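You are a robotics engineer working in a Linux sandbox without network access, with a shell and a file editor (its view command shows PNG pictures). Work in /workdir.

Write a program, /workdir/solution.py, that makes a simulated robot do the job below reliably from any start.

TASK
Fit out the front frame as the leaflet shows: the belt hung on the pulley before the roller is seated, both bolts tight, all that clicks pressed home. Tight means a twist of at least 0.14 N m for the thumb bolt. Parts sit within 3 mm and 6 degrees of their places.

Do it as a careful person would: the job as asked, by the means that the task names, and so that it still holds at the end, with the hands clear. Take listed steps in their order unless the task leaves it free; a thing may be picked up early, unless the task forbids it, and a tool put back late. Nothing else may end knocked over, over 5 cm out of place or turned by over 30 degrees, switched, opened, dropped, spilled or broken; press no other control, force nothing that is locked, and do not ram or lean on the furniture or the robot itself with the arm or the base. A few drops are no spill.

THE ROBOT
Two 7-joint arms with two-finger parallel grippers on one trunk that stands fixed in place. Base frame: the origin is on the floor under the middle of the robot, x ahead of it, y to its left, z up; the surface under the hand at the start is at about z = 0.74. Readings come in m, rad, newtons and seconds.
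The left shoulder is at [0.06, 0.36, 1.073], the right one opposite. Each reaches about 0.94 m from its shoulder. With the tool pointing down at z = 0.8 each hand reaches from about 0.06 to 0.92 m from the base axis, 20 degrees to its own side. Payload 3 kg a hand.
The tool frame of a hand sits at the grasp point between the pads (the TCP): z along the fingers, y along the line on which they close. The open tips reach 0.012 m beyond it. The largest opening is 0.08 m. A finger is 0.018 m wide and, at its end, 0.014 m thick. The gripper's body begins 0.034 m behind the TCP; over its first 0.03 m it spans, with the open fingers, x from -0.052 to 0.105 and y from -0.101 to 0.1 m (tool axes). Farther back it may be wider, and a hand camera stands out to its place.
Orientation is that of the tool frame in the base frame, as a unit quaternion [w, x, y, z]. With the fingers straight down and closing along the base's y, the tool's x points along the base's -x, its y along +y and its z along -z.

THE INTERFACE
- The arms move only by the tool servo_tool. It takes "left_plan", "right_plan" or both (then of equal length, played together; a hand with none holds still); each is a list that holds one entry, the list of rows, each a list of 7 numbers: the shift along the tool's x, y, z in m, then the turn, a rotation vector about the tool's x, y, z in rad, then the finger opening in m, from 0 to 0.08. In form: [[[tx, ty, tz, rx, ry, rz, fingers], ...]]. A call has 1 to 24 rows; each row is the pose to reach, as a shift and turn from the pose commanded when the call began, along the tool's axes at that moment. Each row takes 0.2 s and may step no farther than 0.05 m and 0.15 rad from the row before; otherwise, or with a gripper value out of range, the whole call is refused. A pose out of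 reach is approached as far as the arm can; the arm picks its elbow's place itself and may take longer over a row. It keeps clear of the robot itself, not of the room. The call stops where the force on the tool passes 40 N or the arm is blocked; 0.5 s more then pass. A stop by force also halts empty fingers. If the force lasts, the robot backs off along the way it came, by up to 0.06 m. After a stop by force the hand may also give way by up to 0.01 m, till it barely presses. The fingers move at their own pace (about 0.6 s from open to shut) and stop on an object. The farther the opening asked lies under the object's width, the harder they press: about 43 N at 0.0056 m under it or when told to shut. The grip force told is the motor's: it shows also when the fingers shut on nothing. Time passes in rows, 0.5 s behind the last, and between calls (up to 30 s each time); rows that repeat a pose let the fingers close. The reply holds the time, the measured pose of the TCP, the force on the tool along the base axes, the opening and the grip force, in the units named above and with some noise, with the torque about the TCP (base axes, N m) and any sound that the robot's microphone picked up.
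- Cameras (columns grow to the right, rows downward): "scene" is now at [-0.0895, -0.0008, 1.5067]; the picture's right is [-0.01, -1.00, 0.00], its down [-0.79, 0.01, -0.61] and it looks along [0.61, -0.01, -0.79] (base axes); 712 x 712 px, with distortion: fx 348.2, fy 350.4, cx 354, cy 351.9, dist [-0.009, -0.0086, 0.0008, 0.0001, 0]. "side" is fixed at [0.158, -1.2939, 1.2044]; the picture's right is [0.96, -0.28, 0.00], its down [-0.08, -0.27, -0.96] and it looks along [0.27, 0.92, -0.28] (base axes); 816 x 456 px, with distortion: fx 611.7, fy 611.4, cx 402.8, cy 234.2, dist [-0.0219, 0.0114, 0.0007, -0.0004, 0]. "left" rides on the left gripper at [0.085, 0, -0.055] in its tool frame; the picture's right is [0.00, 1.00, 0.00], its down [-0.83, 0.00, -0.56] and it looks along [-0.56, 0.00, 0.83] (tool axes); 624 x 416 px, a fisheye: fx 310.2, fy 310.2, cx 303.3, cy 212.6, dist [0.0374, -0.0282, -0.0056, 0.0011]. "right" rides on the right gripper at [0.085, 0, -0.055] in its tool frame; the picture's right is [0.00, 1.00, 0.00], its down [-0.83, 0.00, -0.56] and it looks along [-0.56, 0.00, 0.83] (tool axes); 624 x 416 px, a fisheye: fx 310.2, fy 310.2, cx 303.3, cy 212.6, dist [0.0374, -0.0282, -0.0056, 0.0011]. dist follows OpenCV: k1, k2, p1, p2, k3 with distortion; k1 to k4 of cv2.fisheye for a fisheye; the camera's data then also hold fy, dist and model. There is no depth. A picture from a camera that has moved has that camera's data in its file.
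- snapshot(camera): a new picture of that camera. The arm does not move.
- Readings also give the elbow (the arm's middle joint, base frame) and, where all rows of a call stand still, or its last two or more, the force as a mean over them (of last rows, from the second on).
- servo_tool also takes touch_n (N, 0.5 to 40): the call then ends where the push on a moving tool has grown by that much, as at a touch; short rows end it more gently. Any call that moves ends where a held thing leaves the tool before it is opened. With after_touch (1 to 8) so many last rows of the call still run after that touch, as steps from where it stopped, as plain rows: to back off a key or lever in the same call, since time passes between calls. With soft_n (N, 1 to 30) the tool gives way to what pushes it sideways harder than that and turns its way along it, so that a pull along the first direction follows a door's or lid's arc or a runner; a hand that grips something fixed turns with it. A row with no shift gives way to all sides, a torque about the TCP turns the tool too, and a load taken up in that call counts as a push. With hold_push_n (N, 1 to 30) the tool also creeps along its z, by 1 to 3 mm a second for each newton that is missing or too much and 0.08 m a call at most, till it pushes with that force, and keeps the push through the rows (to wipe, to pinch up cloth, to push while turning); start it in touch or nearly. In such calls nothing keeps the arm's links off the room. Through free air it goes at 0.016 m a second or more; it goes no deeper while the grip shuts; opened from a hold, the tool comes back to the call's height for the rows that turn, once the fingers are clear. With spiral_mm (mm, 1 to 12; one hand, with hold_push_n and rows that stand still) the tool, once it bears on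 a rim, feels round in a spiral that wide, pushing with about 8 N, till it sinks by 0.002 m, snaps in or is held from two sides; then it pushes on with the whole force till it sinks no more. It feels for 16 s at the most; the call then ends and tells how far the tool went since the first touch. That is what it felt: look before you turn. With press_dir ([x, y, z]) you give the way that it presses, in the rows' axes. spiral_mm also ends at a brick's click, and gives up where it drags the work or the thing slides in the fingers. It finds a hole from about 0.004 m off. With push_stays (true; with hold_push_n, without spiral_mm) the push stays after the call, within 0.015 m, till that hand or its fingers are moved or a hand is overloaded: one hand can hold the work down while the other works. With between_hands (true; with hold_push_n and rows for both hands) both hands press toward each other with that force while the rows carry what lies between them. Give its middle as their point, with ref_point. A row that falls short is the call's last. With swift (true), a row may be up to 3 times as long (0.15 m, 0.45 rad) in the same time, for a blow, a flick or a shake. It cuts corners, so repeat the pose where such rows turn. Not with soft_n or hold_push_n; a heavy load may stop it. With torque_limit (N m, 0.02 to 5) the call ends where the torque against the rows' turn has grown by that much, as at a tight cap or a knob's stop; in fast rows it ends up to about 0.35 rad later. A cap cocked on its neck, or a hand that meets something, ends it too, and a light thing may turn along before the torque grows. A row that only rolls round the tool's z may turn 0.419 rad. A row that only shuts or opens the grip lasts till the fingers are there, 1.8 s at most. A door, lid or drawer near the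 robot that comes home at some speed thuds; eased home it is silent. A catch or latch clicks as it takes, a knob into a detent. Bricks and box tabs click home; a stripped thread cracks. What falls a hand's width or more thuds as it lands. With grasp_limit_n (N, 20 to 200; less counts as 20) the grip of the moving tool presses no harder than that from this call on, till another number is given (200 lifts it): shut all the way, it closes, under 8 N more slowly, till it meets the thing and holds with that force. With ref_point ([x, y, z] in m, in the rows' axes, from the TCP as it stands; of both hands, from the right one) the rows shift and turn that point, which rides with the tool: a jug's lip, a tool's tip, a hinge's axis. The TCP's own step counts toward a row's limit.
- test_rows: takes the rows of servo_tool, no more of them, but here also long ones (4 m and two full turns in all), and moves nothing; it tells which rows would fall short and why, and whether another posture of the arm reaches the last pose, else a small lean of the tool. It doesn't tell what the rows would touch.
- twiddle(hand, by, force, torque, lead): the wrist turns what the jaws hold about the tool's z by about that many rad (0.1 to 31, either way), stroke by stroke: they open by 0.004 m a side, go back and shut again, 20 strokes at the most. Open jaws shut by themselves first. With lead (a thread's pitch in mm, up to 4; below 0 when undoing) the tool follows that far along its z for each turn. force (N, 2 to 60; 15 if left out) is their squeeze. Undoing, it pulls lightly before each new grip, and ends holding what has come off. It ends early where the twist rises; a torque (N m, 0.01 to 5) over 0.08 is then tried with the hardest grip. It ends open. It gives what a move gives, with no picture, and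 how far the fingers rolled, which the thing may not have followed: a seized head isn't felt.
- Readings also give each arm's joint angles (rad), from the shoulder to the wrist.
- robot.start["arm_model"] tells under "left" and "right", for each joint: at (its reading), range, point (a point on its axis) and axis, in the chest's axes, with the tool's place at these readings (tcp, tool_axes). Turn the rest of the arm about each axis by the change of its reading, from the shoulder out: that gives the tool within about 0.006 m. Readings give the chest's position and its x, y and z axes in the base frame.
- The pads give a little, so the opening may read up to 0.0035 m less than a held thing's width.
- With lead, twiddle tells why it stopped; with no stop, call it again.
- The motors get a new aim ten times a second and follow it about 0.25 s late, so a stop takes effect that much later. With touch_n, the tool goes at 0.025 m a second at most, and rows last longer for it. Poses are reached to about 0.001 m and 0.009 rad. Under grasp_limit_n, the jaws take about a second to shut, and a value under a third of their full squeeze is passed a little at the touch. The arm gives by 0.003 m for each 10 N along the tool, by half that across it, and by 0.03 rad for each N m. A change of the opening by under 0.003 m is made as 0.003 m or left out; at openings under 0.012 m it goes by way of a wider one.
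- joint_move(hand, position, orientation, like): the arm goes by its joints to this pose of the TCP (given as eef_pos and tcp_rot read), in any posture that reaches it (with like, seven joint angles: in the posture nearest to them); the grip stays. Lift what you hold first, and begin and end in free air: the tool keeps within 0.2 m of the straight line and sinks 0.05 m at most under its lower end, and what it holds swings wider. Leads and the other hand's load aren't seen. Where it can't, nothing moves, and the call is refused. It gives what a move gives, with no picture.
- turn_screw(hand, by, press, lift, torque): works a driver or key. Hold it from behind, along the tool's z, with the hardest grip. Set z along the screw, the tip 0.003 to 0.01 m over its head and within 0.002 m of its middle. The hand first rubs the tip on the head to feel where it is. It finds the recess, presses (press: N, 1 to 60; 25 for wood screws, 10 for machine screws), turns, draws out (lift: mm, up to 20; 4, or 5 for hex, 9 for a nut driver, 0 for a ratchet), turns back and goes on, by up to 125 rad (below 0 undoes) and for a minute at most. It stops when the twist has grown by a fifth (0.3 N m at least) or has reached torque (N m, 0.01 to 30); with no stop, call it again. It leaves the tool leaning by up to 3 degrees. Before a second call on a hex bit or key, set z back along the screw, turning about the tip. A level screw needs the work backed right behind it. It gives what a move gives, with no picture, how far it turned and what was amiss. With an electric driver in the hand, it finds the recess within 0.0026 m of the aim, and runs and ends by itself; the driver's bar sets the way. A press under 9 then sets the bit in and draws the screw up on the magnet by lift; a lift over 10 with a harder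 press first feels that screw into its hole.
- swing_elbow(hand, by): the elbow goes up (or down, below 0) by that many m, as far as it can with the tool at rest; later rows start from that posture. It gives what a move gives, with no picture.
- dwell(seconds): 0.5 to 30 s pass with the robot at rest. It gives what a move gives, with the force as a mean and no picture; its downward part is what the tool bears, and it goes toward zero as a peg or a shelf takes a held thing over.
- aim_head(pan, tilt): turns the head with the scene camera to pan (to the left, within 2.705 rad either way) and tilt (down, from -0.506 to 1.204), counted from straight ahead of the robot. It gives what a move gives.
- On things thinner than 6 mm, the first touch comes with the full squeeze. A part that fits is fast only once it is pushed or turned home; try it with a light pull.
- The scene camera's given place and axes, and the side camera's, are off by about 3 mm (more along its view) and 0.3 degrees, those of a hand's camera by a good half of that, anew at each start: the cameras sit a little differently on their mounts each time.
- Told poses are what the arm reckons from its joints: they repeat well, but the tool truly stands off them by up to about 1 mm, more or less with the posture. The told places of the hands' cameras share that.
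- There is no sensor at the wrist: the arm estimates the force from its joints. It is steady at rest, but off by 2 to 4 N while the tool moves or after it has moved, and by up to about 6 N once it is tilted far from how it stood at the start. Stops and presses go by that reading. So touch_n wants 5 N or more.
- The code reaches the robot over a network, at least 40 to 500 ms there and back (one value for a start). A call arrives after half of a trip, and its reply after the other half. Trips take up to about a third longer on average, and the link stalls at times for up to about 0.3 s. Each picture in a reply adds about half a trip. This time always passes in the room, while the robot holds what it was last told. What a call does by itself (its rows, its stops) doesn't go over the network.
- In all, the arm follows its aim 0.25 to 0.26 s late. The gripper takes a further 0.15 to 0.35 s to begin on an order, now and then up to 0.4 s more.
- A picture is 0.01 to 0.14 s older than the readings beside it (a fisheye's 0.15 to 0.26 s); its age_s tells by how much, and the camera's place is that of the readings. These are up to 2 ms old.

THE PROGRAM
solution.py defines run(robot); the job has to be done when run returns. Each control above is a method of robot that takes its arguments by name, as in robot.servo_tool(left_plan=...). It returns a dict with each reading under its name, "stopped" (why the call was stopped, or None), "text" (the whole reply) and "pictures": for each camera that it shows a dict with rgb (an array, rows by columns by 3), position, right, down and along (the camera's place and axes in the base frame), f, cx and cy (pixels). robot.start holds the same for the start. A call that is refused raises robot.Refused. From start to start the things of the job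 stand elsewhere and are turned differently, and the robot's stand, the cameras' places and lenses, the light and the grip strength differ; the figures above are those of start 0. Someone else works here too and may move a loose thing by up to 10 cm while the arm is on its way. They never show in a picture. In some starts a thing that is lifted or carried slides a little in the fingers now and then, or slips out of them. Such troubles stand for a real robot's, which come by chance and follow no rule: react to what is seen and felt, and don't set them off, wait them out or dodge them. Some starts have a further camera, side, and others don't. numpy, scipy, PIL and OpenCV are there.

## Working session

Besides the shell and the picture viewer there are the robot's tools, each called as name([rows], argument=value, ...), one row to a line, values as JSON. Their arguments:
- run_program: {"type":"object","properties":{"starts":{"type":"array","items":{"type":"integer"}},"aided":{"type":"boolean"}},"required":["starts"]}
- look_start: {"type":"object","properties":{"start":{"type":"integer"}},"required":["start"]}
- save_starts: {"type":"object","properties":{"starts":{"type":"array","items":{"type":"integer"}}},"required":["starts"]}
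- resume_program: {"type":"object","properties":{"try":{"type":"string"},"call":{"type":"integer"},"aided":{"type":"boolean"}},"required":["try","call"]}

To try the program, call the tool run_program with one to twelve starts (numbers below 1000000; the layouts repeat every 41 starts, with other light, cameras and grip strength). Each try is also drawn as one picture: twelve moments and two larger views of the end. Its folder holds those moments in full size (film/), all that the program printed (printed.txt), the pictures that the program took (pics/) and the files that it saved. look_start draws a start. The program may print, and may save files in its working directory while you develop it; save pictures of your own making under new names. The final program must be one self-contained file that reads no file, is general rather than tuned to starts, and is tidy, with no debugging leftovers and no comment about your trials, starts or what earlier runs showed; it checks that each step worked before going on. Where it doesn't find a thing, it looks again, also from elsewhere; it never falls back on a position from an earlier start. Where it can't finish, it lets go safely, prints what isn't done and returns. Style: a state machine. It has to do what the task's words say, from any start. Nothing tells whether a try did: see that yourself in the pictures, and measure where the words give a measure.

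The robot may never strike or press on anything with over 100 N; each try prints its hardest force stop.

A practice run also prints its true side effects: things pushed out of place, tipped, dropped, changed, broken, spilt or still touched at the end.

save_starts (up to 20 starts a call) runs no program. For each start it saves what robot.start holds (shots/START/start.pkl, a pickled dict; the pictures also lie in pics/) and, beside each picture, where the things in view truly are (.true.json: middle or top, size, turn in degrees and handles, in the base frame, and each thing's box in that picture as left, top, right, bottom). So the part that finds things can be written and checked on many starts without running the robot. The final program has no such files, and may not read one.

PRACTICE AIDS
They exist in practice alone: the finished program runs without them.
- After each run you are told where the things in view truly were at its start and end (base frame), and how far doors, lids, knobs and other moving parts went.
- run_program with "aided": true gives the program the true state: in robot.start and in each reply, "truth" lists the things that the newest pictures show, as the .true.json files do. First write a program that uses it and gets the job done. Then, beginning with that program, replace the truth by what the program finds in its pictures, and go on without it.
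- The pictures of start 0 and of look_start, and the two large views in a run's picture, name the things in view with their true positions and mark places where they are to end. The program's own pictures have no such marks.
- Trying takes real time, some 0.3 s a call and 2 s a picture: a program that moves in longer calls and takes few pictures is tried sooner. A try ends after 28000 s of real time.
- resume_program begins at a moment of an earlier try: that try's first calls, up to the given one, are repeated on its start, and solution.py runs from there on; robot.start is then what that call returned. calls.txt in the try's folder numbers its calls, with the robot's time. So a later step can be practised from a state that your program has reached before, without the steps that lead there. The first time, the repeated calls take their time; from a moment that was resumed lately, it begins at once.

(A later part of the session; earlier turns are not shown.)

```bash
cd /workdir/dev; cat src/30_vision.py src/35_find.py
```

```text
# ------------------------------------------------------------------ pictures

class View:
    """A picture with its lens, and the pose of its camera."""

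    def __init__(self, picture):
        self.rgb = np.asarray(picture["rgb"], np.float32)
        self.fisheye = picture.get("model") == "fisheye"
        self.focal = np.array([picture["f"], picture.get("fy", picture["f"])])
        self.middle = np.array([picture["cx"], picture["cy"]])
        self.dist = np.array(picture.get("dist", np.zeros(5)), float)
        axes = np.array([picture["right"], picture["down"], picture["along"]]).T
        self.pose = self.told = pose(picture["position"], Rotation.from_matrix(axes).as_rotvec())
        self.usable = np.pad(np.ones(np.subtract(self.rgb.shape[:2], 10), np.float32), 5)
        if self.fisheye:
            u, v = np.moveaxis((np.dstack(np.indices(self.usable.shape)[::-1]) - self.middle) / self.focal, 2, 0)
            self.usable[(np.hypot(u, v) > 1) | (v > 0.56 - 0.2 * u * u)] = 0     # the lens's rim and the hand's body
        self.shades = self.rgb / np.median(self.rgb, (0, 1))
        self.painted, self.frame_score = {}, 0

    @property
    def eye(self):
        return self.pose[:3, 3]

    def shrunk(self, times):
        """The same view with coarser pixels, in which edges draw from farther off."""
        small = copy(self)
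        vars(small).pop("grain", None)
        small.rgb, small.shades, small.usable = (cv2.resize(image, None, fx=1 / times, fy=1 / times, interpolation=cv2.INTER_AREA)
                                                 for image in (self.rgb, self.shades, self.usable))
        small.focal, small.middle, small.painted = self.focal / times, (self.middle + 0.5) / times - 0.5, {}
        return small

    def pixel_size(self, point):
        return np.linalg.norm(point - self.eye, axis=-1) / self.focal[0]

    def project(self, points):
        x, y, z = np.moveaxis(apply(inverse(self.pose), points), -1, 0)
        k = self.dist
        if self.fisheye:
            r = np.sqrt(x * x + y * y) + 1e-12
            angle = np.minimum(np.arctan2(r, z), 1.4)
            a = angle * angle
            scale = angle / r * (1 + a * (k[0] + a * (k[1] + a * (k[2] + a * k[3]))))
            u, v = x * scale, y * scale
        else:
            z = np.maximum(z, 0.5 * np.sqrt(x * x + y * y) + 1e-12)
            x, y = x / z, y / z
            a = x * x + y * y
            scale = 1 + a * (k[0] + a * (k[1] + a * k[4]))
            u = x * scale + 2 * k[2] * x * y + k[3] * (a + 2 * x * x)
            v = y * scale + 2 * k[3] * x * y + k[2] * (a + 2 * y * y)
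        return np.stack([u, v], -1) * self.focal + self.middle

    def across(self, points, tangents):
        """Where edge points fall in the picture, and the direction across the edge there."""
        pixels = self.project(points)
        return pixels, unit(self.project(points + 1e-4 * tangents) - pixels)[..., ::-1] * (1, -1)

    @staticmethod
    def sample(image, pixels):
        flat = pixels.reshape(-1, 2).astype(np.float32)
        rows = np.pad(flat, ((0, 256 - len(flat) % 256), (0, 0))).reshape(-1, 256, 2)
        values = cv2.remap(image, rows, None, cv2.INTER_LINEAR).reshape((-1,) + image.shape[2:])
        return values[:len(flat)].reshape(pixels.shape[:-1] + image.shape[2:])

    def shows(self, points, bodies):
        seen = self.sample(self.usable, self.project(points)) > 0.5
        seen[seen] = ~hidden(self.eye, points[seen], bodies)
        return seen

    def blind(self, solids, place):
        """Leave out what these solids cover."""
        for solid in solids:
            hull = cv2.convexHull(self.project(apply(place, solid.skin(10 * MM))).astype(np.int32))
            cv2.fillConvexPoly(self.usable, hull, 0)
            cv2.polylines(self.usable, [hull], True, 0, 9)

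    def balance(self, table_points):
        """Express colours in shares of the table's, whose brightness changes slowly across the picture."""
        smooth = cv2.GaussianBlur(self.rgb, (0, 0), 0.8)
        pixels = self.project(table_points).astype(int)
        colours = smooth[pixels[:, 1], pixels[:, 0]] if len(pixels) > 20 else smooth[self.usable > 0]
        shades = smooth / np.median(colours, 0)
        found = shades[pixels[:, 1], pixels[:, 0]]
        plain = (np.ptp(found, axis=1) < 0.12) & (np.abs(found.mean(1) - 1) < 0.4)
        sums = np.zeros((smooth.shape[0] // 4 + 1, smooth.shape[1] // 4 + 1, 2), np.float32)
        np.add.at(sums, tuple(pixels[plain].T[::-1] // 4), np.c_[found[plain].mean(1), np.ones(plain.sum())])
        sums = cv2.GaussianBlur(sums, (0, 0), 7) + 1e-3
        self.shades = shades / cv2.resize(sums[..., 0] / sums[..., 1], smooth.shape[1::-1])[..., None]

    def paint(self, paint):
        """How much each pixel looks like this paint, from 0 to 1."""
        if paint is RIBBED and paint not in self.painted:
            grey = np.log(self.shades.mean(2) + 0.1)
            ripple = np.minimum(np.abs(grey - cv2.GaussianBlur(grey, (0, 0), 2.5)) / 0.06, 1)
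            self.painted[paint] = cv2.morphologyEx(cv2.GaussianBlur(ripple, (0, 0), 2), cv2.MORPH_OPEN, np.ones((19, 19)))
        elif paint not in self.painted:
            colour = np.array(paint.colour, np.float32)
            light = np.clip(self.shades @ colour / (colour @ colour), paint.darkest, paint.brightest)
            miss = ((self.shades - light[..., None] * colour) ** 2) @ np.ones(3, np.float32)
            self.painted[paint] = np.exp(-0.5 * miss / (0.07 + 0.25 * colour.std() * light) ** 2)
        return self.painted[paint]

    @cached_property
    def grain(self):
        """At each pixel the doubled direction across the edge there, the longer the clearer the edge is."""
        smooth = cv2.GaussianBlur(np.sqrt(self.rgb + 20), (0, 0), 1.0)
        du, dv = cv2.Sobel(smooth, -1, 1, 0), cv2.Sobel(smooth, -1, 0, 1)
        uu, vv, uv = [a @ np.ones(3, np.float32) for a in (du * du, dv * dv, du * dv)]
        noise = 12 * np.percentile((uu + vv)[self.usable > 0], 25) + 0.3
        return (np.dstack([uu - vv, 2 * uv]) / (uu + vv + noise)[..., None]).astype(np.float32)

    def strange(self, bodies):
        """How clear an edge there is near each pixel that none of the bodies accounts for."""
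        free = self.usable.copy()
        for body in bodies:
            points = apply(body.pose, body.shape.outline(apply(body.back, self.eye), 2 * MM)[0])
            free[tuple(self.project(points[self.shows(points, [])]).astype(int).T[::-1])] = 0
        bends = np.abs(cv2.Laplacian(cv2.GaussianBlur(np.sqrt(self.rgb.mean(2) + 40), (0, 0), 1.4), -1))
        edges = np.clip(bends / (5 * np.median(bends[free > 0]) + 0.005) - 1, 0, 1)
        return cv2.dilate(edges * cv2.erode(free, np.ones((11, 11))), np.ones((9, 9)))

    def edge_offsets(self, pixels, normals, reach):
        """How far across each expected edge the picture shows one, and how clearly."""
        steps = ticks(reach + 1.5, 0.5)
        spots = (pixels[:, None, None] + steps[:, None, None] * normals[:, None, None]
                 + ticks(2, 1)[:, None] * (normals[:, ::-1] * (1, -1))[:, None, None])
        profile = self.sample(self.rgb, spots).mean(2)
        slope = np.linalg.norm(profile[:, 4:] - profile[:, :-4], axis=2)
        before, here, after, steps = slope[:, :-2], slope[:, 1:-1], slope[:, 2:], steps[3:-3]
        peaks = np.sqrt(np.maximum(here - 4, 0)) * (here >= before) * (here > after)
        best = np.arange(len(pixels)), (peaks * np.exp(-0.5 * (steps / (0.6 * reach)) ** 2)).argmax(1)
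        bend = np.minimum(before[best] - 2 * here[best] + after[best], -1e-6)
        offsets = steps[best[1]] + np.clip(0.25 * (before[best] - after[best]) / bend, -0.5, 0.5)
        return offsets, (peaks[best] > 2) * np.minimum(here[best] / 25, 1)


class Sight:
    """What a view should show of a body: its lines, its painted inside and a rim around it, in its own axes."""

    def __init__(self, view, body, others, paint=None):
        self.view, self.paint, shape = view, paint, body.shape
        pixel = view.pixel_size(body.centre)
        eye = apply(body.back, view.eye)
        self.spacing = 2 ** round(np.log2(max(2.5 * pixel, shape.radius / 60) / MM)) * MM
        points, tangents = shape.outline(eye, self.spacing)
        plain = np.abs((unit(points - eye) * tangents).sum(1)) < 0.93
        seen = plain & view.shows(apply(body.pose, points), others)
        self.points, self.tangents = points[seen], tangents[seen]
        self.share = seen.sum() / max(plain.sum(), 1)
        self.weight = self.share ** 2 / pixel * MM if seen.sum() > 5 else 0
        self.inside = self.around = np.zeros((0, 3))
        if paint and self.weight:
            self.spread(body, others, eye, pixel)

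    def spread(self, body, others, eye, pixel):
        painted = body.shape.painted
        steps = np.linspace(-1, 1, 44) * (painted.radius + 4 * pixel + 2 * MM)
        plane = apply(pose(painted.centre, swing(Z, unit(eye - painted.centre))), grid(steps, steps, 0))
        rays = unit(plane - eye)
        depth = painted.hit(eye, rays, -0.5 * MM)
        inside = (eye + rays * np.minimum(depth, 9)[:, None])[depth < 9]
        if self.paint.on_top:
            inside = inside[apply(body.pose, inside)[:, 2] > body.top - 2.5 * MM]
        for mark in (s for s in body.shape.solids if s.flat):
            inside = inside[mark.distance(inside) > 1.5 * MM]
        near, far = (np.isfinite(body.shape.hit(eye, rays, k * (pixel + 0.5 * MM))) for k in (1, 2.5))
        kept = [p[self.view.shows(apply(body.pose, p), others)] for p in (inside, plane[far & ~near])]
        self.inside, self.around = (p[::len(p) // 70 + 1] for p in kept)

    def scores(self, poses):
        """How well the picture agrees with the body at each of some poses that are turned much alike:
        up to 1 for its lines and up to 1 more for its paint."""
        view, every = self.view, len(self.points) // 400 + 1
        points, middle = self.points[::every], poses[len(poses) // 2]
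        u, v = view.across(apply(middle, points), self.tangents[::every] @ middle[:3, :3].T)[1].T
        grain = view.sample(view.grain, view.project(apply_each(poses, points)))
        total = (grain[..., 0] @ (u * u - v * v) + grain[..., 1] @ (2 * u * v)) / len(points)
        for spots, worth in (self.inside, 1), (self.around, -0.5):
            if len(spots):
                total += worth * view.sample(view.paint(self.paint), view.project(apply_each(poses, spots))).mean(1)
        return total if len(self.inside) else 2.5 * total


def sights_of(body, views, others, paint=None):
    """The best few sights of a body."""
    def promise(view):
        return view.shows(points, []).mean() / view.pixel_size(body.centre)

    sights, points = [], apply(body.pose, body.shape.skin[::len(body.shape.skin) // 60 + 1])
    for view in sorted(views, key=promise, reverse=True):
        if sum(s.share for s in sights) < 2.5 and promise(view):
            sights.append(Sight(view, body, others, paint))
    return [s for s in sights if s.weight]


def agreement(sights, poses):
    if not sights:
        return np.zeros(len(poses))
    return np.average([s.scores(poses) for s in sights], 0, [s.weight for s in sights])


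def best_shift(sights, place, shifts):
    """The shift of a body that the pictures agree with most: that pose and its score."""
    poses = np.tile(place, (len(shifts), 1, 1))
    poses[:, :3, 3] += shifts
    scores = agreement(sights, poses)
    return poses[scores.argmax()], scores.max()


def spread_of(shift_mm, turn_deg):
    """The covariance of a pose from the standard deviations of its shifts and turns."""
    return np.diag(np.r_[np.broadcast_to(shift_mm, 3) * MM, np.broadcast_to(turn_deg, 3) * DEG] ** 2)


def fit(sights, place, expected, spread, axes, reaches=(4, 3, 2.5, 2, 2)):
    """Pull the lines of a body, beginning at a place, onto the edges in the pictures. How far it may be from
    its expected pose is given as a covariance in some axes. Returns its pose and the covariance that is left."""
    stiffness, own = np.linalg.inv(spread), inverse(axes) @ expected
    first = inverse(axes) @ place @ inverse(own)
    step = np.r_[first[:3, 3], rotvec(first)]
    for reach in reaches:
        normal, pull = stiffness.copy(), -stiffness @ step
        for sight in sights:
            view, points = sight.view, apply(place, sight.points)
            pixels, normals = view.across(points, sight.tangents @ place[:3, :3].T)
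            offsets, weights = view.edge_offsets(pixels, normals, reach)
            weights = weights / (1 + (4 * offsets / reach) ** 2) / (1 + len(points) / 200)
            slopes = np.stack([((view.project(points + 1e-5 * axis) - pixels) * normals).sum(1) / 1e-5
                               for axis in axes[:3, :3].T], 1)
            slopes = np.c_[slopes, np.cross(apply(inverse(axes), points), slopes)]
            normal += slopes.T @ (slopes * weights[:, None])
            pull += slopes.T @ (weights * offsets)
        step += np.linalg.solve(normal, pull)
        place = axes @ pose(step[:3], step[3:]) @ own
    return place, np.linalg.inv(normal)


class Camera:
    """Learns from the frame's edges in each picture where the bench stands and how the camera sits."""

    PLAY = spread_of(0.4, 0.08)     # what is left unexplained from one posture to the next
    BENCH_SPREAD = spread_of((7, 7, 1), (0.08, 0.08, 0.8))

    def __init__(self, bench, mount_spread):
        self.bench, self.mount = bench, np.eye(4)
        self.spread = np.block([[self.BENCH_SPREAD, np.zeros((6, 6))], [np.zeros((6, 6)), mount_spread]])

    def register(self, view, others):
        """Give the view its pose in the bench axes. Returns the pose of the robot's base in them."""
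        view.pose = inverse(self.bench) @ view.told @ self.mount
        lever = adjoint(view.pose)
        effect = np.hstack([np.eye(6), -lever])
        before = effect @ self.spread @ effect.T + lever @ self.PLAY @ lever.T
        sights = sights_of(Body(FRAME, ORIGIN), [view], others)
        doubt = np.sqrt(before[0, 0] + before[1, 1])
        steps, results = ticks(2.5 * doubt, 0.25 * MM + doubt / 7), []
        for height in ticks(1.2 * np.sqrt(before[2, 2]), 2.5 * MM):
            place = pose(height * Z)
            for _ in range(2):
                place, _ = best_shift(sights, place, grid(steps, steps, 0))
                place, after = fit(sights, place, ORIGIN, before, ORIGIN, (6, 4, 3, 2.5, 2, 2))
            results.append((agreement(sights, [place])[0], place, after))
        view.frame_score, place, after = max(results, key=lambda result: result[0])
        gain = self.spread @ effect.T @ np.linalg.inv(before)
        change = gain @ np.r_[place[:3, 3], rotvec(place)]
        self.spread -= gain @ (before - after) @ gain.T
        self.bench, self.mount = self.bench @ pose(change[:3], change[3:6]), self.mount @ pose(change[6:9], change[9:])
        view.pose = inverse(place) @ view.pose
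        view.dbg = (doubt, place, view.frame_score, sum(len(s.points) for s in sights))  #DBG
        return view.pose @ inverse(view.told @ self.mount)


# ------------------------------------------------------------------ finding things

SIGHT_RANGE = 0.4       # from how far a hand's camera still tells the parts apart
CELL = 6 * MM
HEADINGS = np.arange(0, 180, 15) * DEG
NO_MATCH, WEAK_MATCH, FAIR_MATCH, CLEAR_MATCH = 0.5, 0.8, 1.1, 1.3


def floor_height(points):
    """The height of what a loose part would lie on: the frame's tray or the table."""
    return (np.abs(points - TRAY.centre)[..., :2] < TRAY.half[:2]).all(-1) * (TRAY.centre + TRAY.half)[2]


def floor_grid(cell):
    """Points on the floor of the work area, in rows along x and columns along y."""
    xs, ys = np.arange(-0.27 + cell / 2, 0.36, cell), np.arange(-0.468 + cell / 2, 0.468, cell)
    points = grid(xs, ys, 0).reshape(len(xs), len(ys), 3)
    return points + floor_height(points)[..., None] * Z


FLOOR = floor_grid(CELL)


def resting(shape, attitude):
    """The pose in which a shape, turned so, rests on the origin."""
    return shifted(attitude, -Body(shape, attitude).foot)


def find_frame(view):
    """The pose of the bench axes in the base axes, roughly: a dark U with a light table in and around it."""
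    dark = np.concatenate([grid(ticks(30, 15) + 35, ticks(180, 30), 35), grid(100, ticks(210, 30), 70),
                           grid(ticks(100, 20), (-210, 210), 65)]) * MM
    light = np.concatenate([grid((-70, -40, -10), ticks(170, 34), 0), grid(ticks(120, 30) + 40, (-275, 275), 0),
                            grid(150, ticks(200, 40), 60)]) * MM
    navy = cv2.GaussianBlur(view.paint(NAVY), (0, 0), 2)
    poses = [pose((x, y, TABLE_HEIGHT), yaw * Z)
             for x, y, yaw in grid(0.62 + ticks(0.27, 0.015), ticks(0.3, 0.015), ticks(20, 5) * DEG)]
    contrast = [view.sample(navy, view.project(apply_each(poses, points))).mean(1) for points in (dark, light)]
    return nudge(FRAME, poses[np.argmax(contrast[0] - contrast[1])], [view], [], 36 * MM, 7 * DEG)


def find_leaflet(view):
    """The pose of the leaflet, roughly: a sheet that leans back, with print inside a blank margin."""
    ink = np.minimum(cv2.morphologyEx(view.rgb.mean(2), cv2.MORPH_BLACKHAT, np.ones((7, 7))) / 30, 1)
    ink = cv2.GaussianBlur(ink, (0, 0), 2.5)
    inside = grid(0, ticks(190, 38), 170 + ticks(100, 25)) * MM
    outside = np.concatenate([grid(0, (-235, 235), 170 + ticks(100, 20)), grid(0, ticks(200, 25), 325)]) * MM
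    poses = [pose((x, y, 0), yaw * Z) @ LEAFLET_LEAN
             for x, y, yaw in grid(0.2 + ticks(0.1, 0.0125), ticks(0.25, 0.0125), ticks(25, 5) * DEG)]
    contrast = [view.sample(ink, view.project(apply_each(poses, points))).mean(1) for points in (inside, outside)]
    return poses[np.argmax(contrast[0] - contrast[1])]


def nudge(shape, place, views, others, reach, turn):
    """The pose near this one, by a level shift and a turn about the vertical, that suits the views best."""
    sights, steps = sights_of(Body(shape, place), views, others), ticks(reach, 3 * MM)
    return max((best_shift(sights, turned(place, yaw * Z, place[:3, 3]), grid(steps, steps, 0))
                for yaw in ticks(turn, 1 * DEG)), key=itemgetter(1))[0]


def likely_places(painted, paint, floor, views, others):
    """Points of a floor where the views show a patch of a paint, or else of strange edges, in about the size of
    a body. Each comes with how clear the patch is, the clearest first."""
    fine, lift, sums = floor_grid(CELL / 2), (painted.top if paint and paint.on_top else painted.centre[2]) * Z, 0
    fine[..., 2] = np.kron(floor[..., 2], np.ones((2, 2)))
    for view in views:
        image = view.paint(paint) if paint else view.strange(others)
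        seen = cv2.resize(view.shows(floor + lift, others) / (view.pixel_size(floor) / MM) ** 2, fine.shape[1::-1])
        sums += np.dstack([seen * view.sample(image, view.project(fine + lift)), seen])
    steps = ticks(painted.shape.radius + 15 * MM, CELL / 2)
    cells = grid(steps, steps, 0)
    ring = np.round(np.linalg.norm(cells, axis=1) / (1.5 * MM)).astype(int)

    def mean_over(area):
        kernel = (np.bincount(ring, area) / np.maximum(np.bincount(ring), 1))[ring] / area.sum()
        total = cv2.filter2D(sums, -1, kernel.reshape(len(steps), -1), borderType=cv2.BORDER_CONSTANT)
        return total[..., 0] / (total[..., 1] + 0.05)

    inner, near, far = (np.isfinite(painted.hit(painted.centre + 9 * Z, unit(cells - 9 * Z), grow * MM)) for grow in (0.5, 5, 14))
    response = mean_over(inner) - mean_over(far & ~near)
    peaks = (response == cv2.dilate(response, np.ones((7, 7)))) & (response > 0.12)
    found = sorted(zip(response[peaks], fine[peaks]), key=itemgetter(0), reverse=True)[:12]
    least = 0.3 * (painted.shape.high - painted.shape.low).min()
    return [(clarity, place) for clarity, place in found if gaps(place + painted.centre[None] * Z, others, 2 * least) > least]


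def likely_points(kind, views, others):
    """The same for the middle of a part that may lie on its side, or on top of something else."""
    above = FLOOR.reshape(-1, 3) * (1, 1, 0) - 99 * Z
    depth = np.min([body.hit(99 * Z, unit(above)) for body in others if body.shape not in (LEAFLET_STAND, ROLLER.shape)], 0)
    tops = np.dstack([FLOOR[..., :2], np.maximum(99 + depth * unit(above)[:, 2], 0).reshape(FLOOR.shape[:2])])
    standing, lying = (Body(kind.shape.painted, resting(kind.shape, pose(turn=angle * X))) for angle in (0, 90 * DEG))
    ways = [(0.6, lying, None, FLOOR), (0.5, lying, None, tops)]
    if kind.paint:
        ways += [(1, standing, kind.paint, FLOOR), (1, lying, kind.paint, FLOOR), (0.7, lying, kind.paint, tops)]
    return [(trust * clarity, place + body.centre * Z) for trust, body, paint, floor in ways
            for clarity, place in likely_places(body, paint, floor, views, others)]


@dataclass
class Match:
    """A pose for a part, how well the views agree with it, and how much of the part the best one shows."""
    pose: np.ndarray
    score: float
    share: float

    @property
    def absent(self):
        return self.share > 0.3 and self.score < NO_MATCH + 0.1


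def judged(sights, place):
    return Match(place, agreement(sights, [place])[0], max((s.share for s in sights), default=0))


def settle(kind, guess, views, others, reach, yaws=(0,)):
    """Match a resting part near a guess: shifted by up to reach, and turned by about one of the yaws."""
    def sights_at(T):
        return sights_of(Body(kind.shape, T), views, others, kind.paint)

    def spun(T, angles):
        return [turned(T, yaw * Z, apply(T, kind.shape.centre)) for yaw in ((0,) if kind.spins(T) else angles)]

    steps = ticks(reach, 1.5 * MM)
    place, _ = max((best_shift(sights_at(T), T, grid(steps, steps, 0)) for T in spun(guess, yaws)), key=itemgetter(1))
    sights, steps = sights_at(place), ticks(min(reach, kind.shape.radius / 8), 1 * MM)
    fine = ticks(min(9 * DEG, 10 * MM / kind.shape.radius), 1.7 * MM / kind.shape.radius)
    place, _ = max((best_shift(sights, T, grid(steps, steps, 0)) for T in spun(place, fine)), key=itemgetter(1))
    sights, spread = sights_at(place), spread_of((2, 2, 0.2), (0.1, 0.1, 0.01 if kind.spins(place) else 4))
    return judged(sights, fit(sights, place, place, spread, pose(apply(place, kind.shape.centre)))[0])


def locate(kind, guess, views, others, reach):
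    """Match a part close to a guess. The roller, which its cradle and its seat keep in line, is told by its end."""
    if kind is not ROLLER:
        return settle(kind, guess, views, others, reach)
    match = settle(ROLLER_END, guess, views, [*others, Body(ROLLER.shape.painted, guess)], 2 * reach)
    shift = apply(match.pose - guess, ROLLER_END.shape.centre)
    return Match(shifted(guess, shift * Y), match.score, match.share)


def candidates(kind, views, others):
    """Matches of a kind of part wherever it may be, the likelier places first."""
    if kind.paint and not kind.stands:
        for _, place in likely_places(Body(kind.shape.painted, ORIGIN), kind.paint, FLOOR, views, others)[:5]:
            match = settle(kind, pose(place), views, others, 5 * MM + kind.shape.radius / 6, HEADINGS)
            if TABLE.distance(match.pose[None, :3, 3] * (1, 1, 0) - 20 * MM * Z)[0] < -6 * MM:
                yield match


@cache
def attitudes(kind):
    """Turns that cover the ways in which a part may lie: on each face at every heading, and leaning."""
    found, alike = [], np.array([turn @ roll for turn in kind.turns for roll in kind.rolls])[:, :3, :3]
    known = np.zeros((1, 3, 3))
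    for tilt, spin in itertools.product((0, 180, 90, 30, 150, 60, 120), (0, 90)):
        for yaw in range(0, 360, 30 if tilt % 90 else 15):
            turn = pose(turn=yaw * DEG * Z) @ pose(turn=tilt * DEG * Y) @ pose(turn=spin * DEG * Z)
            if (known * turn[:3, :3]).sum((1, 2)).max() < 1 + 2 * np.cos(10 * DEG):
                found.append(turn @ pose(-kind.shape.centre))
                known = np.concatenate([known, turn[:3, :3] @ alike])
    return found


def hollowness(kind, place, views, others):
    """Whether the views show the dark inside of a part where its mouth would be, from -1 to 1."""
    if not kind.mouth:
        return 0
    points, bodies = apply(place, kind.mouth.skin(3 * MM)), [*others, Body(kind.shape, place)]
    shades = np.concatenate([view.sample(view.shades, view.project(points[view.shows(points, bodies)])) for view in views])
    return np.clip((0.07 - np.percentile(shades.mean(1), 25)) / 0.04, -1, 1) if len(shades) > len(points) / 2 else 0


def locate_fallen(kind, point, views, others, last, fell):
    """Match a part that rests anyhow near a point. Where it looks alike either way up, the way it was last decides."""
    def sights_at(T, among=views):
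        return sights_of(Body(kind.shape, T), among, others, None if kind is WHEEL else kind.colour)

    def unsupported(place, shift=0):
        return np.abs(gaps(apply(place, kind.shape.rims) + shift, others, 8 * MM).min(-1))

    def tried(start):
        resting_shifts = shifts[unsupported(start, shifts[:, None]) < 2.5 * MM]
        return best_shift(sights_at(start, coarse), start, resting_shifts) if len(resting_shifts) else (start, 0)

    def refined(place, rounds, spread):
        for among in rounds:
            place, _ = fit(sights_at(place, among), place, place, spread, pose(apply(place, kind.shape.centre)))
        return place

    def polished(place, turn):
        start = turned(place, turn, apply(place, kind.shape.centre))
        start, _ = best_shift(sights_at(start), start, grid(*3 * [ticks(6, 1.2)]) * MM)
        return refined(start, (views, views), spread_of(1, 5))

    def merit(place):
        sights, same_way_up = sights_at(place), place[:3, 2] @ (Z if last is None else last[:3, 2])
        length = sum(len(sight.points) * sight.spacing / MM for sight in sights)
        return (agreement(sights, [place])[0] + 0.35 * np.log(1 + length) + (0.003 if fell else 0.03) * same_way_up
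                + 0.15 * hollowness(kind, place, views, others) - 0.1 * max(unsupported(place) / MM - 1.5, 0))

    step = (3 if kind.shape.radius < 30 * MM else 4) * MM
    coarse, shifts = [view.shrunk(3) for view in views], grid(ticks(6, 1) * step, ticks(6, 1) * step, ticks(15, 3) * MM)
    others = [body for body in others if np.linalg.norm(body.centre - point) < body.shape.radius + kind.shape.radius + 0.1]
    starts = sorted((tried(shifted(T, point)) for T in attitudes(kind)), key=itemgetter(1))
    places = [refined(T, (coarse, coarse, views), spread_of(3, 10)) for T, _ in starts[-24:]]
    upright = settle(kind, pose(point * (1, 1, 0) + floor_height(point) * Z), views, others, 6 * step, HEADINGS).pose
    best = max(upright, *places, key=merit)
    best = max((polished(best, 9 * DEG * axis) for axis in (0 * Z, X, -X, Y, -Y, Z, -Z)), key=merit)
    best = max(best, turned(best, np.pi * best[:3, 0], apply(best, kind.shape.centre)), key=merit)
    best = upright if tilt_of(best) < 20 * DEG and merit(upright) > merit(best) - 0.1 else best
    best = min((best @ roll for roll in kind.rolls), key=tilt_of)
    return judged(sights_at(best) if unsupported(best) < 4 * MM else [], best)


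def locate_held(kind, expected, tool, view, others):
    """Match a part between the fingers. That it has slid or tipped there is believed only on clear evidence."""
    def sights_at(T):
        return sights_of(Body(kind.shape, T), [view], others, kind.colour)

    def refined(start):
        place = start
        for _ in range(2):
            place, _ = fit(sights_at(place), place, start, spread_of((0.7, 0.5, 0.25), (0.3, 0.7, 0.5)), pads)
        return judged(sights_at(place), place)

    def slid(angle):
        start = turned(expected, angle * tool[:3, 1], pads[:3, 3])
        return refined(best_shift(sights_at(start), start, shifts @ tool[:3, :3].T)[0])

    pads, shifts = tool @ pose(3 * MM * Z), grid(ticks(6, 1), ticks(0.7, 0.7), ticks(6, 1)) * MM
    shifts = shifts[np.linalg.norm(shifts, axis=1) < 6.2 * MM]
    matches = [refined(expected), slid(0), max(map(slid, ticks(25, 5) * DEG), key=attrgetter("score"))]
    note("held", *[x for m in matches for x in (m.score, np.array(p6(inverse(pads) @ m.pose @ inverse(expected) @ pads))[[0, 2, 4]].tolist())])  #DBG
    locate_held.dbg = matches  #DBG
    return matches[np.argmax([match.score - doubt for match, doubt in zip(matches, (0, 0.3, 0.5))])]
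```

```bash
cd /workdir/dev; cat src/40_hand.py src/45_bench.py
```

```text
# ------------------------------------------------------------------ arms

DOWN = pose(turn=np.pi * Y)
FULL_OPENING = 80 * MM
FAST, CARRY, SLOW, CREEP = 45 * MM, 30 * MM, 10 * MM, 2 * MM    # the longest row of a move
TOUCH, FIRM_PUSH, HARD_PUSH = 8, 27, 35    # N


class Hindered(Exception):
    """Something did not go as it was meant to."""


def tool_pose(place, yaw=0.0, lean=0.0):
    """The tool pointing down, then leaning so that the fingers point ahead, then turned by yaw."""
    return pose(place, yaw * Z) @ pose(turn=-lean * Y) @ DOWN


class Hand:
    """One arm with its gripper and its camera. Poses are in the bench axes unless they are called told."""

    def __init__(self, robot, side, readings, bench):
        self.robot, self.side, self.readings = robot, side, readings
        self.name = "left" if side == LEFT else "right"
        self.told_shoulder = np.add(readings["chest position"], readings["arm_model"][self.name]["point"][0])
        self.told_aim, self.arrivals, self.opening = self.told, 1, FULL_OPENING
        self.failed_at, self.way_out, self.clicked, self.easy_joints = [], [], False, self.joints
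        self.field = View(readings["pictures"][self.name])
        self.field.blind(gripper(80)[0].solids, self.told)
        self.lens = inverse(self.told) @ self.field.told
        self.expect(bench)

    def expect(self, bench):
        """Start from a rough pose of the bench, which the hand's own pictures then refine."""
        self.base, self.camera = inverse(bench), Camera(bench, spread_of((1.5, 1.5, 3), 0.2))

    @property
    def told(self):
        w, x, y, z = self.readings[self.name + "_tcp_rot"]
        return pose(self.readings[self.name + "_eef_pos"], Rotation.from_quat([x, y, z, w]).as_rotvec())

    @property
    def pose(self):
        return self.base @ self.told

    @property
    def aim(self):
        """The pose last commanded, from which the next rows count."""
        return self.base @ self.told_aim

    @property
    def shoulder(self):
        return apply(self.base, self.told_shoulder)

    @property
    def width(self):
        return self.readings[self.name + "_width"]

    @property
    def joints(self):
        return list(self.readings[self.name + "_joint angles"])

    @property
    def rest(self):
        """Where the hand waits, high up on its own side."""
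        return tool_pose(self.shoulder + (0.44, 0.28 * self.side, 0.02))

    def posture(self, T):
        """A pose as the arm sees it: bearing, distance and height from the shoulder, then the tool's swing
        off plumb and its yaw, both counted from that bearing."""
        x, y, z = T[:3, 3] - self.shoulder
        bearing = np.arctan2(y, x)
        facing = pose(turn=-bearing * Z) @ T
        tilt = swing(-Z, facing[:3, 2])
        level = pose(turn=-tilt) @ facing @ DOWN
        middle = -45 * DEG * self.side
        yaw = (np.arctan2(level[1, 0], level[0, 0]) - middle + np.pi) % (2 * np.pi) - np.pi + middle
        return np.r_[bearing, np.hypot(x, y), z, tilt, yaw]

    def between(self, A, B, shares):
        """Poses on the way from A to B, curving round the shoulder and turning as the wrist allows."""
        start, end = self.posture(A), self.posture(B)
        return [pose(self.shoulder, p[0] * Z) @ pose((p[1], 0, p[2]), p[3:6]) @ pose(turn=p[6] * Z) @ DOWN
                for p in start + np.outer(shares, end - start)]

    def limbs(self, T):
        """Where the wrist's joints and the forearm will about be with the tool at a pose."""
        flange = apply(T, -0.207 * Z)
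        ahead = unit((flange - self.shoulder) * (1, 1, 0))
        hinge = unit(np.cross(T[:3, 2], ahead))
        wrist, forearm = flange + 0.088 * np.cross(T[:3, 2], hinge), 0.04 * Z - 0.09 * ahead
        return np.array([flange, wrist, wrist + 0.085 * hinge, wrist - 0.085 * hinge, wrist + forearm,
                         wrist + 2 * forearm, apply(T, -0.26 * Z)])

    def strain(self, T):
        """How near a pose takes the arm to the ends of its stretch and of its wrist's turn: 1 at an end."""
        flange, wrist = self.limbs(T)[:2] - self.shoulder
        bearing, *_, yaw = self.posture(T)
        turn = yaw + bearing - np.arctan2(flange[1], flange[0]) + 45 * DEG * self.side
        return max(abs(np.linalg.norm(wrist) - 0.465) / 0.24, abs(turn) / (150 * DEG))

    def plan(self, poses, openings=None):
        """Rows for these poses. Their rotation vectors run on without a jump past half a turn."""
        rows, last = [], np.zeros(3)
        for step, opening in zip(inverse(self.aim) @ np.array(poses), openings or itertools.repeat(self.opening)):
            turn = rotvec(step)
            last = min(turn, turn - 2 * np.pi * unit(turn), key=lambda way: np.linalg.norm(way - last))
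            rows.append(np.r_[step[:3, 3], last, opening].tolist())
        return {self.name + "_plan": [rows]}

    def reaches(self, targets):
        """Whether the arm can pass through all these poses in turn."""
        legs, poses = list(itertools.pairwise([self.aim, *targets])), []
        lengths = np.array([np.linalg.norm(self.posture(A) - self.posture(B)) for A, B in legs])
        for (A, B), count in zip(legs, 1 + lengths // max(0.3, lengths.sum() / (24 - len(legs)))):
            poses += self.between(A, B, np.arange(1, count + 1) / count)
        try:
            return "short" not in self.robot.test_rows(**self.plan(poses))["text"]
        except self.robot.Refused:
            return False

    def rule_out(self, tool):
        """Avoid a pose from now on, like one at which the hand has failed twice."""
        self.failed_at += [tool, tool]

    def call(self, control, **arguments):
        reply = getattr(self.robot, control)(**arguments)
        self.readings.update(reply)
        self.clicked |= any(line.startswith("heard") and ("snap" in line or "click" in line) for line in reply["text"].splitlines())
        return reply

    def glide(self, A, B, pace):
        """Row poses from A to B that set off and arrive gently."""
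        marks = self.between(A, B, np.linspace(0, 1, 9))
        rows = 8 * max(max(distance_between(a, b) / pace, angle_between(a, b) / 0.135) for a, b in zip(marks, marks[1:]))
        steps = np.convolve(np.ones(1 + int(rows)), np.ones(3 if pace > SLOW and rows > 1 else 2))
        return self.between(A, B, np.cumsum(steps) / steps.sum())

    def forget_aim(self):
        """After the arm has moved by itself, only its reading tells what is commanded."""
        self.told_aim, self.arrivals = self.told, 0

    def follow(self, poses, **options):
        """Play row poses until they end or the robot stops them. Returns why it stopped, if it did."""
        for first in range(0, len(poses), 22):
            rows = poses[first:first + 22]
            reply = self.call("servo_tool", **self.plan(rows + 2 * rows[-1:]), **options)
            start, self.told_aim = self.told_aim, inverse(self.base) @ rows[-1]
            if "on the row's line" in reply["text"]:
                way, gone = (T[:3, 3] - start[:3, 3] for T in (self.told_aim, self.told))
                self.told_aim = blend(start, self.told_aim, gone @ way / max(way @ way, 1e-9))
            elif "measured one" in reply["text"]:
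                self.forget_aim()
            elif "out of reach" in reply["text"]:
                self.forget_aim()
                return "the arm fell short"
            if reply["stopped"]:
                return reply["stopped"]
        return None

    def through(self, targets, pace):
        return [T for A, B in zip((self.aim, *targets), targets) for T in self.glide(A, B, pace)]

    def move(self, *targets, pace=FAST):
        """Go through free air. Each arrival also refines what is known of the commanded pose."""
        stopped = self.follow(self.through(targets, pace))
        if stopped or distance_between(self.aim, self.pose) > 8 * MM or angle_between(self.aim, self.pose) > 3 * DEG:
            self.forget_aim()
            raise Hindered(stopped or "the arm did not arrive")
        self.arrivals += 1
        self.told_aim = blend(self.told_aim, self.told, max(1 / self.arrivals, 0.2))

    def enter(self, way, pace):
        """Feel along a way from its last pose to its first. Returns whether something was met."""
        self.way_out = way
        return self.feel(*way[::-1], pace=pace)

    def back_out(self):
        """Leave a tight place, from wherever on the way in the hand has got to."""
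        way, self.way_out = self.way_out, []
        if way:
            left = distance_between(self.aim, way[-1]) - 1 * MM
            self.move(*[T for T in way[:-1] if distance_between(T, way[-1]) < left], way[-1], pace=SLOW)

    def relax(self):
        """At rest, go back to the arm's easy posture, from which all poses may be tried afresh."""
        self.failed_at = []
        self.call("joint_move", hand=self.name, position=list(self.readings[self.name + "_eef_pos"]),
                  orientation=list(self.readings[self.name + "_tcp_rot"]), like=self.easy_joints)
        self.forget_aim()

    def feel(self, *targets, newtons=TOUCH, pace=CREEP):
        """Go through the targets until the push has grown by so much. Returns whether it has."""
        stopped = self.follow(self.through(targets, pace), touch_n=newtons)
        if stopped and "the force on the tool" not in stopped:
            raise Hindered(stopped)
        return bool(stopped)

    def feel_round(self):
        """Bear down lightly and circle until what is held sinks in. Returns whether it has."""
        reply = self.call("servo_tool", **self.plan([self.aim] * 8), hold_push_n=12, spiral_mm=4, press_dir=(-self.aim[2, :3]).tolist())
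        self.forget_aim()
        return bool(reply["stopped"])

    def push_down(self, newtons):
        self.feel(shifted(self.aim, -19 * MM * Z), newtons=newtons, pace=1 * MM)

    def stroke(self, middle, sweep, torque):
        """Roll back with open fingers, shut them, roll forward through a middle pose and open them again.
        Returns whether the torque stopped it."""
        start, end = (middle @ pose(turn=angle * Z) for angle in (-sweep / 2, sweep / 2))
        if distance_between(self.aim, end) + angle_between(self.aim, end) > 1e-4:
            self.set_fingers(self.opening)
            self.follow(self.through([end], SLOW))
        rolls = [self.aim @ pose(turn=-angle * Z) for angle in np.linspace(0, sweep, 5)]
        rows = self.plan([*rolls[1:], *rolls[::-1], rolls[0], rolls[0]], 4 * [self.opening] + 6 * [0] + [self.opening])
        stopped = self.call("servo_tool", **rows, torque_limit=torque)["stopped"]
        if stopped:
            self.forget_aim()
        return bool(stopped) and angle_between(self.pose, start) > 2 * DEG

    def set_fingers(self, opening):
        """Open or close, and wait for it. Soft things give at first, which ends the wait early."""
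        self.opening = np.clip(opening, 0, FULL_OPENING)
        if self.follow([self.aim] * 4):
            self.follow([self.aim] * 4)

    def grips(self, width):
        """Whether the fingers bear on something that is at least about this wide."""
        return self.width > max(width - 5.5 * MM, 0.6 * MM) and self.readings[self.name + "_finger_force"] > 1.5

    def look(self, others):
        """A picture whose place is taken from the frame's edges in it."""
        view = View(self.call("snapshot", camera=self.name)["pictures"][self.name])
        view.blind(gripper(round(self.width / MM))[0].solids, view.told @ inverse(self.lens @ self.camera.mount))
        self.base = self.camera.register(view, others)
        return view


# ------------------------------------------------------------------ what is known of the bench

@dataclass(eq=False)
class Piece:
    """One part. It has no pose while it is in a hand or not found."""
    kind: Kind
    pose: np.ndarray = None
    fitted: bool = False
    last: np.ndarray = None     # where it was last known
    fell: bool = False
    sought: bool = False


class Bench:
    """The things on the table, and ways for a hand among them."""

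    def __init__(self):
        self.fixtures = [Body(shape, ORIGIN) for shape in (FRAME, STANDS, NEXT_JOB, TABLE)]
        self.pieces = [Piece(kind) for kind, _ in STEPS]

    @property
    def found(self):
        return self.fixtures[-1].shape is LEAFLET_STAND

    def bodies(self, *but):
        return self.fixtures + [Body(p.kind.shape, p.pose) for p in self.pieces if p.pose is not None and p not in but]

    def look(self, hand, held=()):
        bodies = [*self.bodies(), *held]
        view = hand.look(bodies[1:])
        table = FLOOR[::2, ::2].reshape(-1, 3) * (1, 1, 0) + 2 * MM * Z
        view.balance(table[view.shows(table, bodies)])
        return view

    @property
    def missing(self):
        return [piece for piece in self.pieces if piece.pose is None and not piece.fitted]

    def first(self, kind):
        return next(piece for piece in self.pieces if piece.kind is kind)

    def lose(self, piece):
        piece.last, piece.pose, piece.fell, piece.sought = piece.pose, None, False, False
        if piece.kind is ROLLER and self.first(BELT).fitted:
            self.first(BELT).pose = None

    def lay(self, piece, place):
        piece.pose = place
        if piece.kind is ROLLER and self.first(BELT).fitted:
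            self.first(BELT).pose = hanging_belt(place)

    def discover(self, views, least):
        """Give the missing pieces that should be upright the best matches that the views hold for them."""
        def standing():
            return [piece for piece in self.missing if not piece.fell and (piece.last is None or tilt_of(piece.last) < 20 * DEG)]

        for piece in standing():
            for stand in (stand for stand in piece.kind.stands if fits(piece.kind, stand, self.bodies())):
                match = locate(piece.kind, stand, views, self.bodies(), 3 * MM)
                note("  stand", piece.kind.name, p6(match.pose), match.score, match.share)  #DBG
                if piece.pose is None and match.score > least - 0.35 and match.share > 0.25:
                    piece.pose = match.pose
        while standing():
            wanted, matches = Counter(piece.kind for piece in standing()), []
            for kind, count in wanted.items():
                for match in candidates(kind, views, self.bodies()):
                    matches.append((match, kind))
                    count -= match.score > CLEAR_MATCH
                    if not count:
                        break
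            for match, kind in sorted(matches, key=lambda found: -found[0].score):
                piece = next((piece for piece in standing() if piece.kind is kind), None)
                note("  match", kind.name, p6(match.pose), match.score, match.share, piece is not None) if match.score > 0.6 else 0  #DBG
                if piece and match.score > least and match.share > 0.25 and fits(kind, match.pose, self.bodies()):
                    piece.pose = match.pose
            if len(standing()) == wanted.total():
                break

    def review(self, view, but=None):
        """Forget the places of loose pieces that are no longer there."""
        for piece in (p for p in self.pieces if p.pose is not None and not p.fitted and p is not but):
            if np.linalg.norm(piece.pose[:3, 3] - view.eye) < SIGHT_RANGE:
                sights = sights_of(Body(piece.kind.shape, piece.pose), [view], self.bodies(piece), piece.kind.paint)
                steps = ticks(3 * MM, 1 * MM)
                match = judged(sights, best_shift(sights, piece.pose, grid(steps, steps, 0))[0])
                note("  review", piece.kind.name, p6(piece.pose), match.score, match.share) if match.share > 0.6 and match.score < 0.9 else 0  #DBG
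                if match.share > 0.6 and match.score < NO_MATCH:
                    self.lose(piece)


class Hunt:
    """One search for the missing pieces: the views so far, and how much each spot is still worth a look."""

    MOST_LOOKS = 14

    def __init__(self, bench):
        self.bench, self.views, self.followed = bench, [], []
        self.spots = FLOOR[1::3, 1::3].reshape(-1, 3) + 12 * MM * Z
        self.worth = np.full(len(self.spots), 0.01)
        for piece in bench.missing:
            piece.sought = True
            self.worth += self.odds(piece, self.spots)
        self.worth /= self.worth.sum()

    @staticmethod
    def odds(piece, spots):
        if piece.last is None:
            return np.where(spots[..., 0] < 0.24, 1, 0.2) * (spots[..., 2] < 20 * MM)
        return np.exp(-(np.linalg.norm((spots - piece.last[:3, 3])[..., :2], axis=-1) / 0.12) ** 2)

    @property
    def over(self):
        return not self.bench.missing or len(self.views) == self.MOST_LOOKS

    def take(self, view):
        self.views.append(view)
        self.bench.review(view)
        near = np.linalg.norm(self.spots - view.eye, axis=1) < SIGHT_RANGE
        self.worth[near & view.shows(self.spots, self.bench.bodies())] *= 0.15
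        note("  search", len(self.views), self.worth.sum(), [p.kind.name for p in self.bench.missing][:5])  #DBG
        if self.worth.sum() < 0.2:
            self.bench.discover(self.views, FAIR_MATCH)

    def next_lead(self):
        """A missing piece and the place most worth a close look for it, if there is one."""
        leads = []
        for piece in self.bench.missing:
            if self.worth.sum() < 0.3 and (piece.last is not None or len(self.views) > self.MOST_LOOKS / 2):
                leads += [(clarity * (0.5 + 0.5 * self.odds(piece, point)), piece, point)
                          for clarity, point in likely_points(piece.kind, self.views, self.bench.bodies())
                          if all(kind is not piece.kind or np.linalg.norm(point - old) > 20 * MM for kind, old in self.followed)]
        note("  leads", [(round(s, 2), (p / MM).round().tolist()) for s, _, p in sorted(leads, key=itemgetter(0))[::-1][:3]])  #DBG
        clarity, piece, point = max(leads, key=itemgetter(0), default=(0, None, None))
        if clarity < 0.8 / (1 + len(self.views)):
            return None
        self.followed.append((piece.kind, point))
        return piece, point


def fits(kind, place, bodies):
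    """Whether a part could be at this pose without reaching into something else."""
    core = 0.7 * kind.shape.painted.skin + 0.3 * kind.shape.painted.centre
    return gaps(apply(place, core), bodies, 1 * MM).min() > -1 * MM


def room(poses, opening, bodies, load=()):
    """The least gap that the hand and what it holds keep from the bodies at these poses. That of the hand's
    body counts a third."""
    fingers, rest = gripper(round(opening / MM))
    near = gaps(apply_each(poses, np.vstack([fingers.skin, *load])), bodies, 12 * MM)
    return min(near.min(), gaps(apply_each(poses, rest.skin), bodies, 36 * MM).min() / 3)


def arm_fits(hand, tool, bodies):
    return gaps(hand.limbs(tool), bodies, 60 * MM).min() > 56 * MM


def route(hand, start, end, bodies, load=()):
    """Poses that lead from start to end, like a string drawn taut over what lies between them."""
    def least_lift(T):
        for lift in np.arange(0, 0.36, 0.02):
            if room([shifted(T, lift * Z)], hand.opening, bodies, load) > 10 * MM and arm_fits(hand, shifted(T, lift * Z), bodies):
                return lift
        raise Hindered("no free way for the hand")

    count = 2 + int(distance_between(start, end) / (20 * MM) + angle_between(start, end) / (12 * DEG))
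    marks = hand.between(start, end, np.linspace(0, 1, count))
    lifts, bends = maximum_filter1d([least_lift(T) for T in marks], 3), [0]
    while bends[-1] < count - 1:
        k = bends[-1]
        bends.append(max(range(k + 1, count), key=lambda j: (lifts[j] - lifts[k] - 2 * MM) / (j - k)))
    return [*[shifted(marks[k], lifts[k] * Z) for k in bends if lifts[k]], end]


def lookouts(hands, spots, worth, bodies):
    """Hands and tool poses to look from, first those that would show the most worth of the spots."""
    options = []
    for eye in grid(np.arange(-0.33, 0.3, 0.1), ticks(0.45, 0.1125), 0.25):
        open_to = np.linalg.norm(spots - eye, axis=1) < SIGHT_RANGE
        open_to[open_to] = ~hidden(eye, spots[open_to], bodies)
        for hand, yaw, lean in itertools.product(hands, np.arange(0, 360, 45) * DEG, (0, -25 * DEG)):
            tool = tool_pose(eye, yaw, lean) @ pose(-hand.lens[:3, 3])
            if open_to.any() and eye[1] * hand.side > -0.15 and hand.strain(tool) < 0.92:
                hand.field.pose = tool @ hand.lens
                gain = worth[open_to] @ hand.field.shows(spots[open_to], [])
                effort = np.linalg.norm(hand.posture(tool) - hand.posture(hand.aim))
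                options.append((gain / (1 + 0.1 * effort), hand, tool))
    return [option[1:] for option in sorted(options, key=itemgetter(0), reverse=True)]


def close_ups(hands, point, size, views, bodies):
    """Hands and tool poses for a close look at a point, first those that add the most to the views so far."""
    around, options = point + grid((-8, 8), (-8, 8), (0, 8)) * MM, []
    for hand, yaw, lean, away in itertools.product(hands, np.arange(0, 360, 20) * DEG, (-12 * DEG, 10 * DEG), (0.13, 0.19)):
        away += min(size, 0.1)
        tool = tool_pose(point, yaw, lean) @ pose(-apply(hand.lens, away * Z))
        if hand.strain(tool) < 0.95:
            eye = apply(tool, hand.lens[:3, 3])
            novelty = min([np.linalg.norm(unit(eye - point) - unit(view.eye - point)) for view in views], default=1 - lean)
            effort = distance_between(tool, hand.aim) + 0.1 * angle_between(tool, hand.aim)
            options.append(((1.1 - hidden(eye, around, bodies).mean()) * novelty / away / (2 + effort), hand, tool))
    return [option[1:] for option in sorted(options, key=itemgetter(0), reverse=True)]
```

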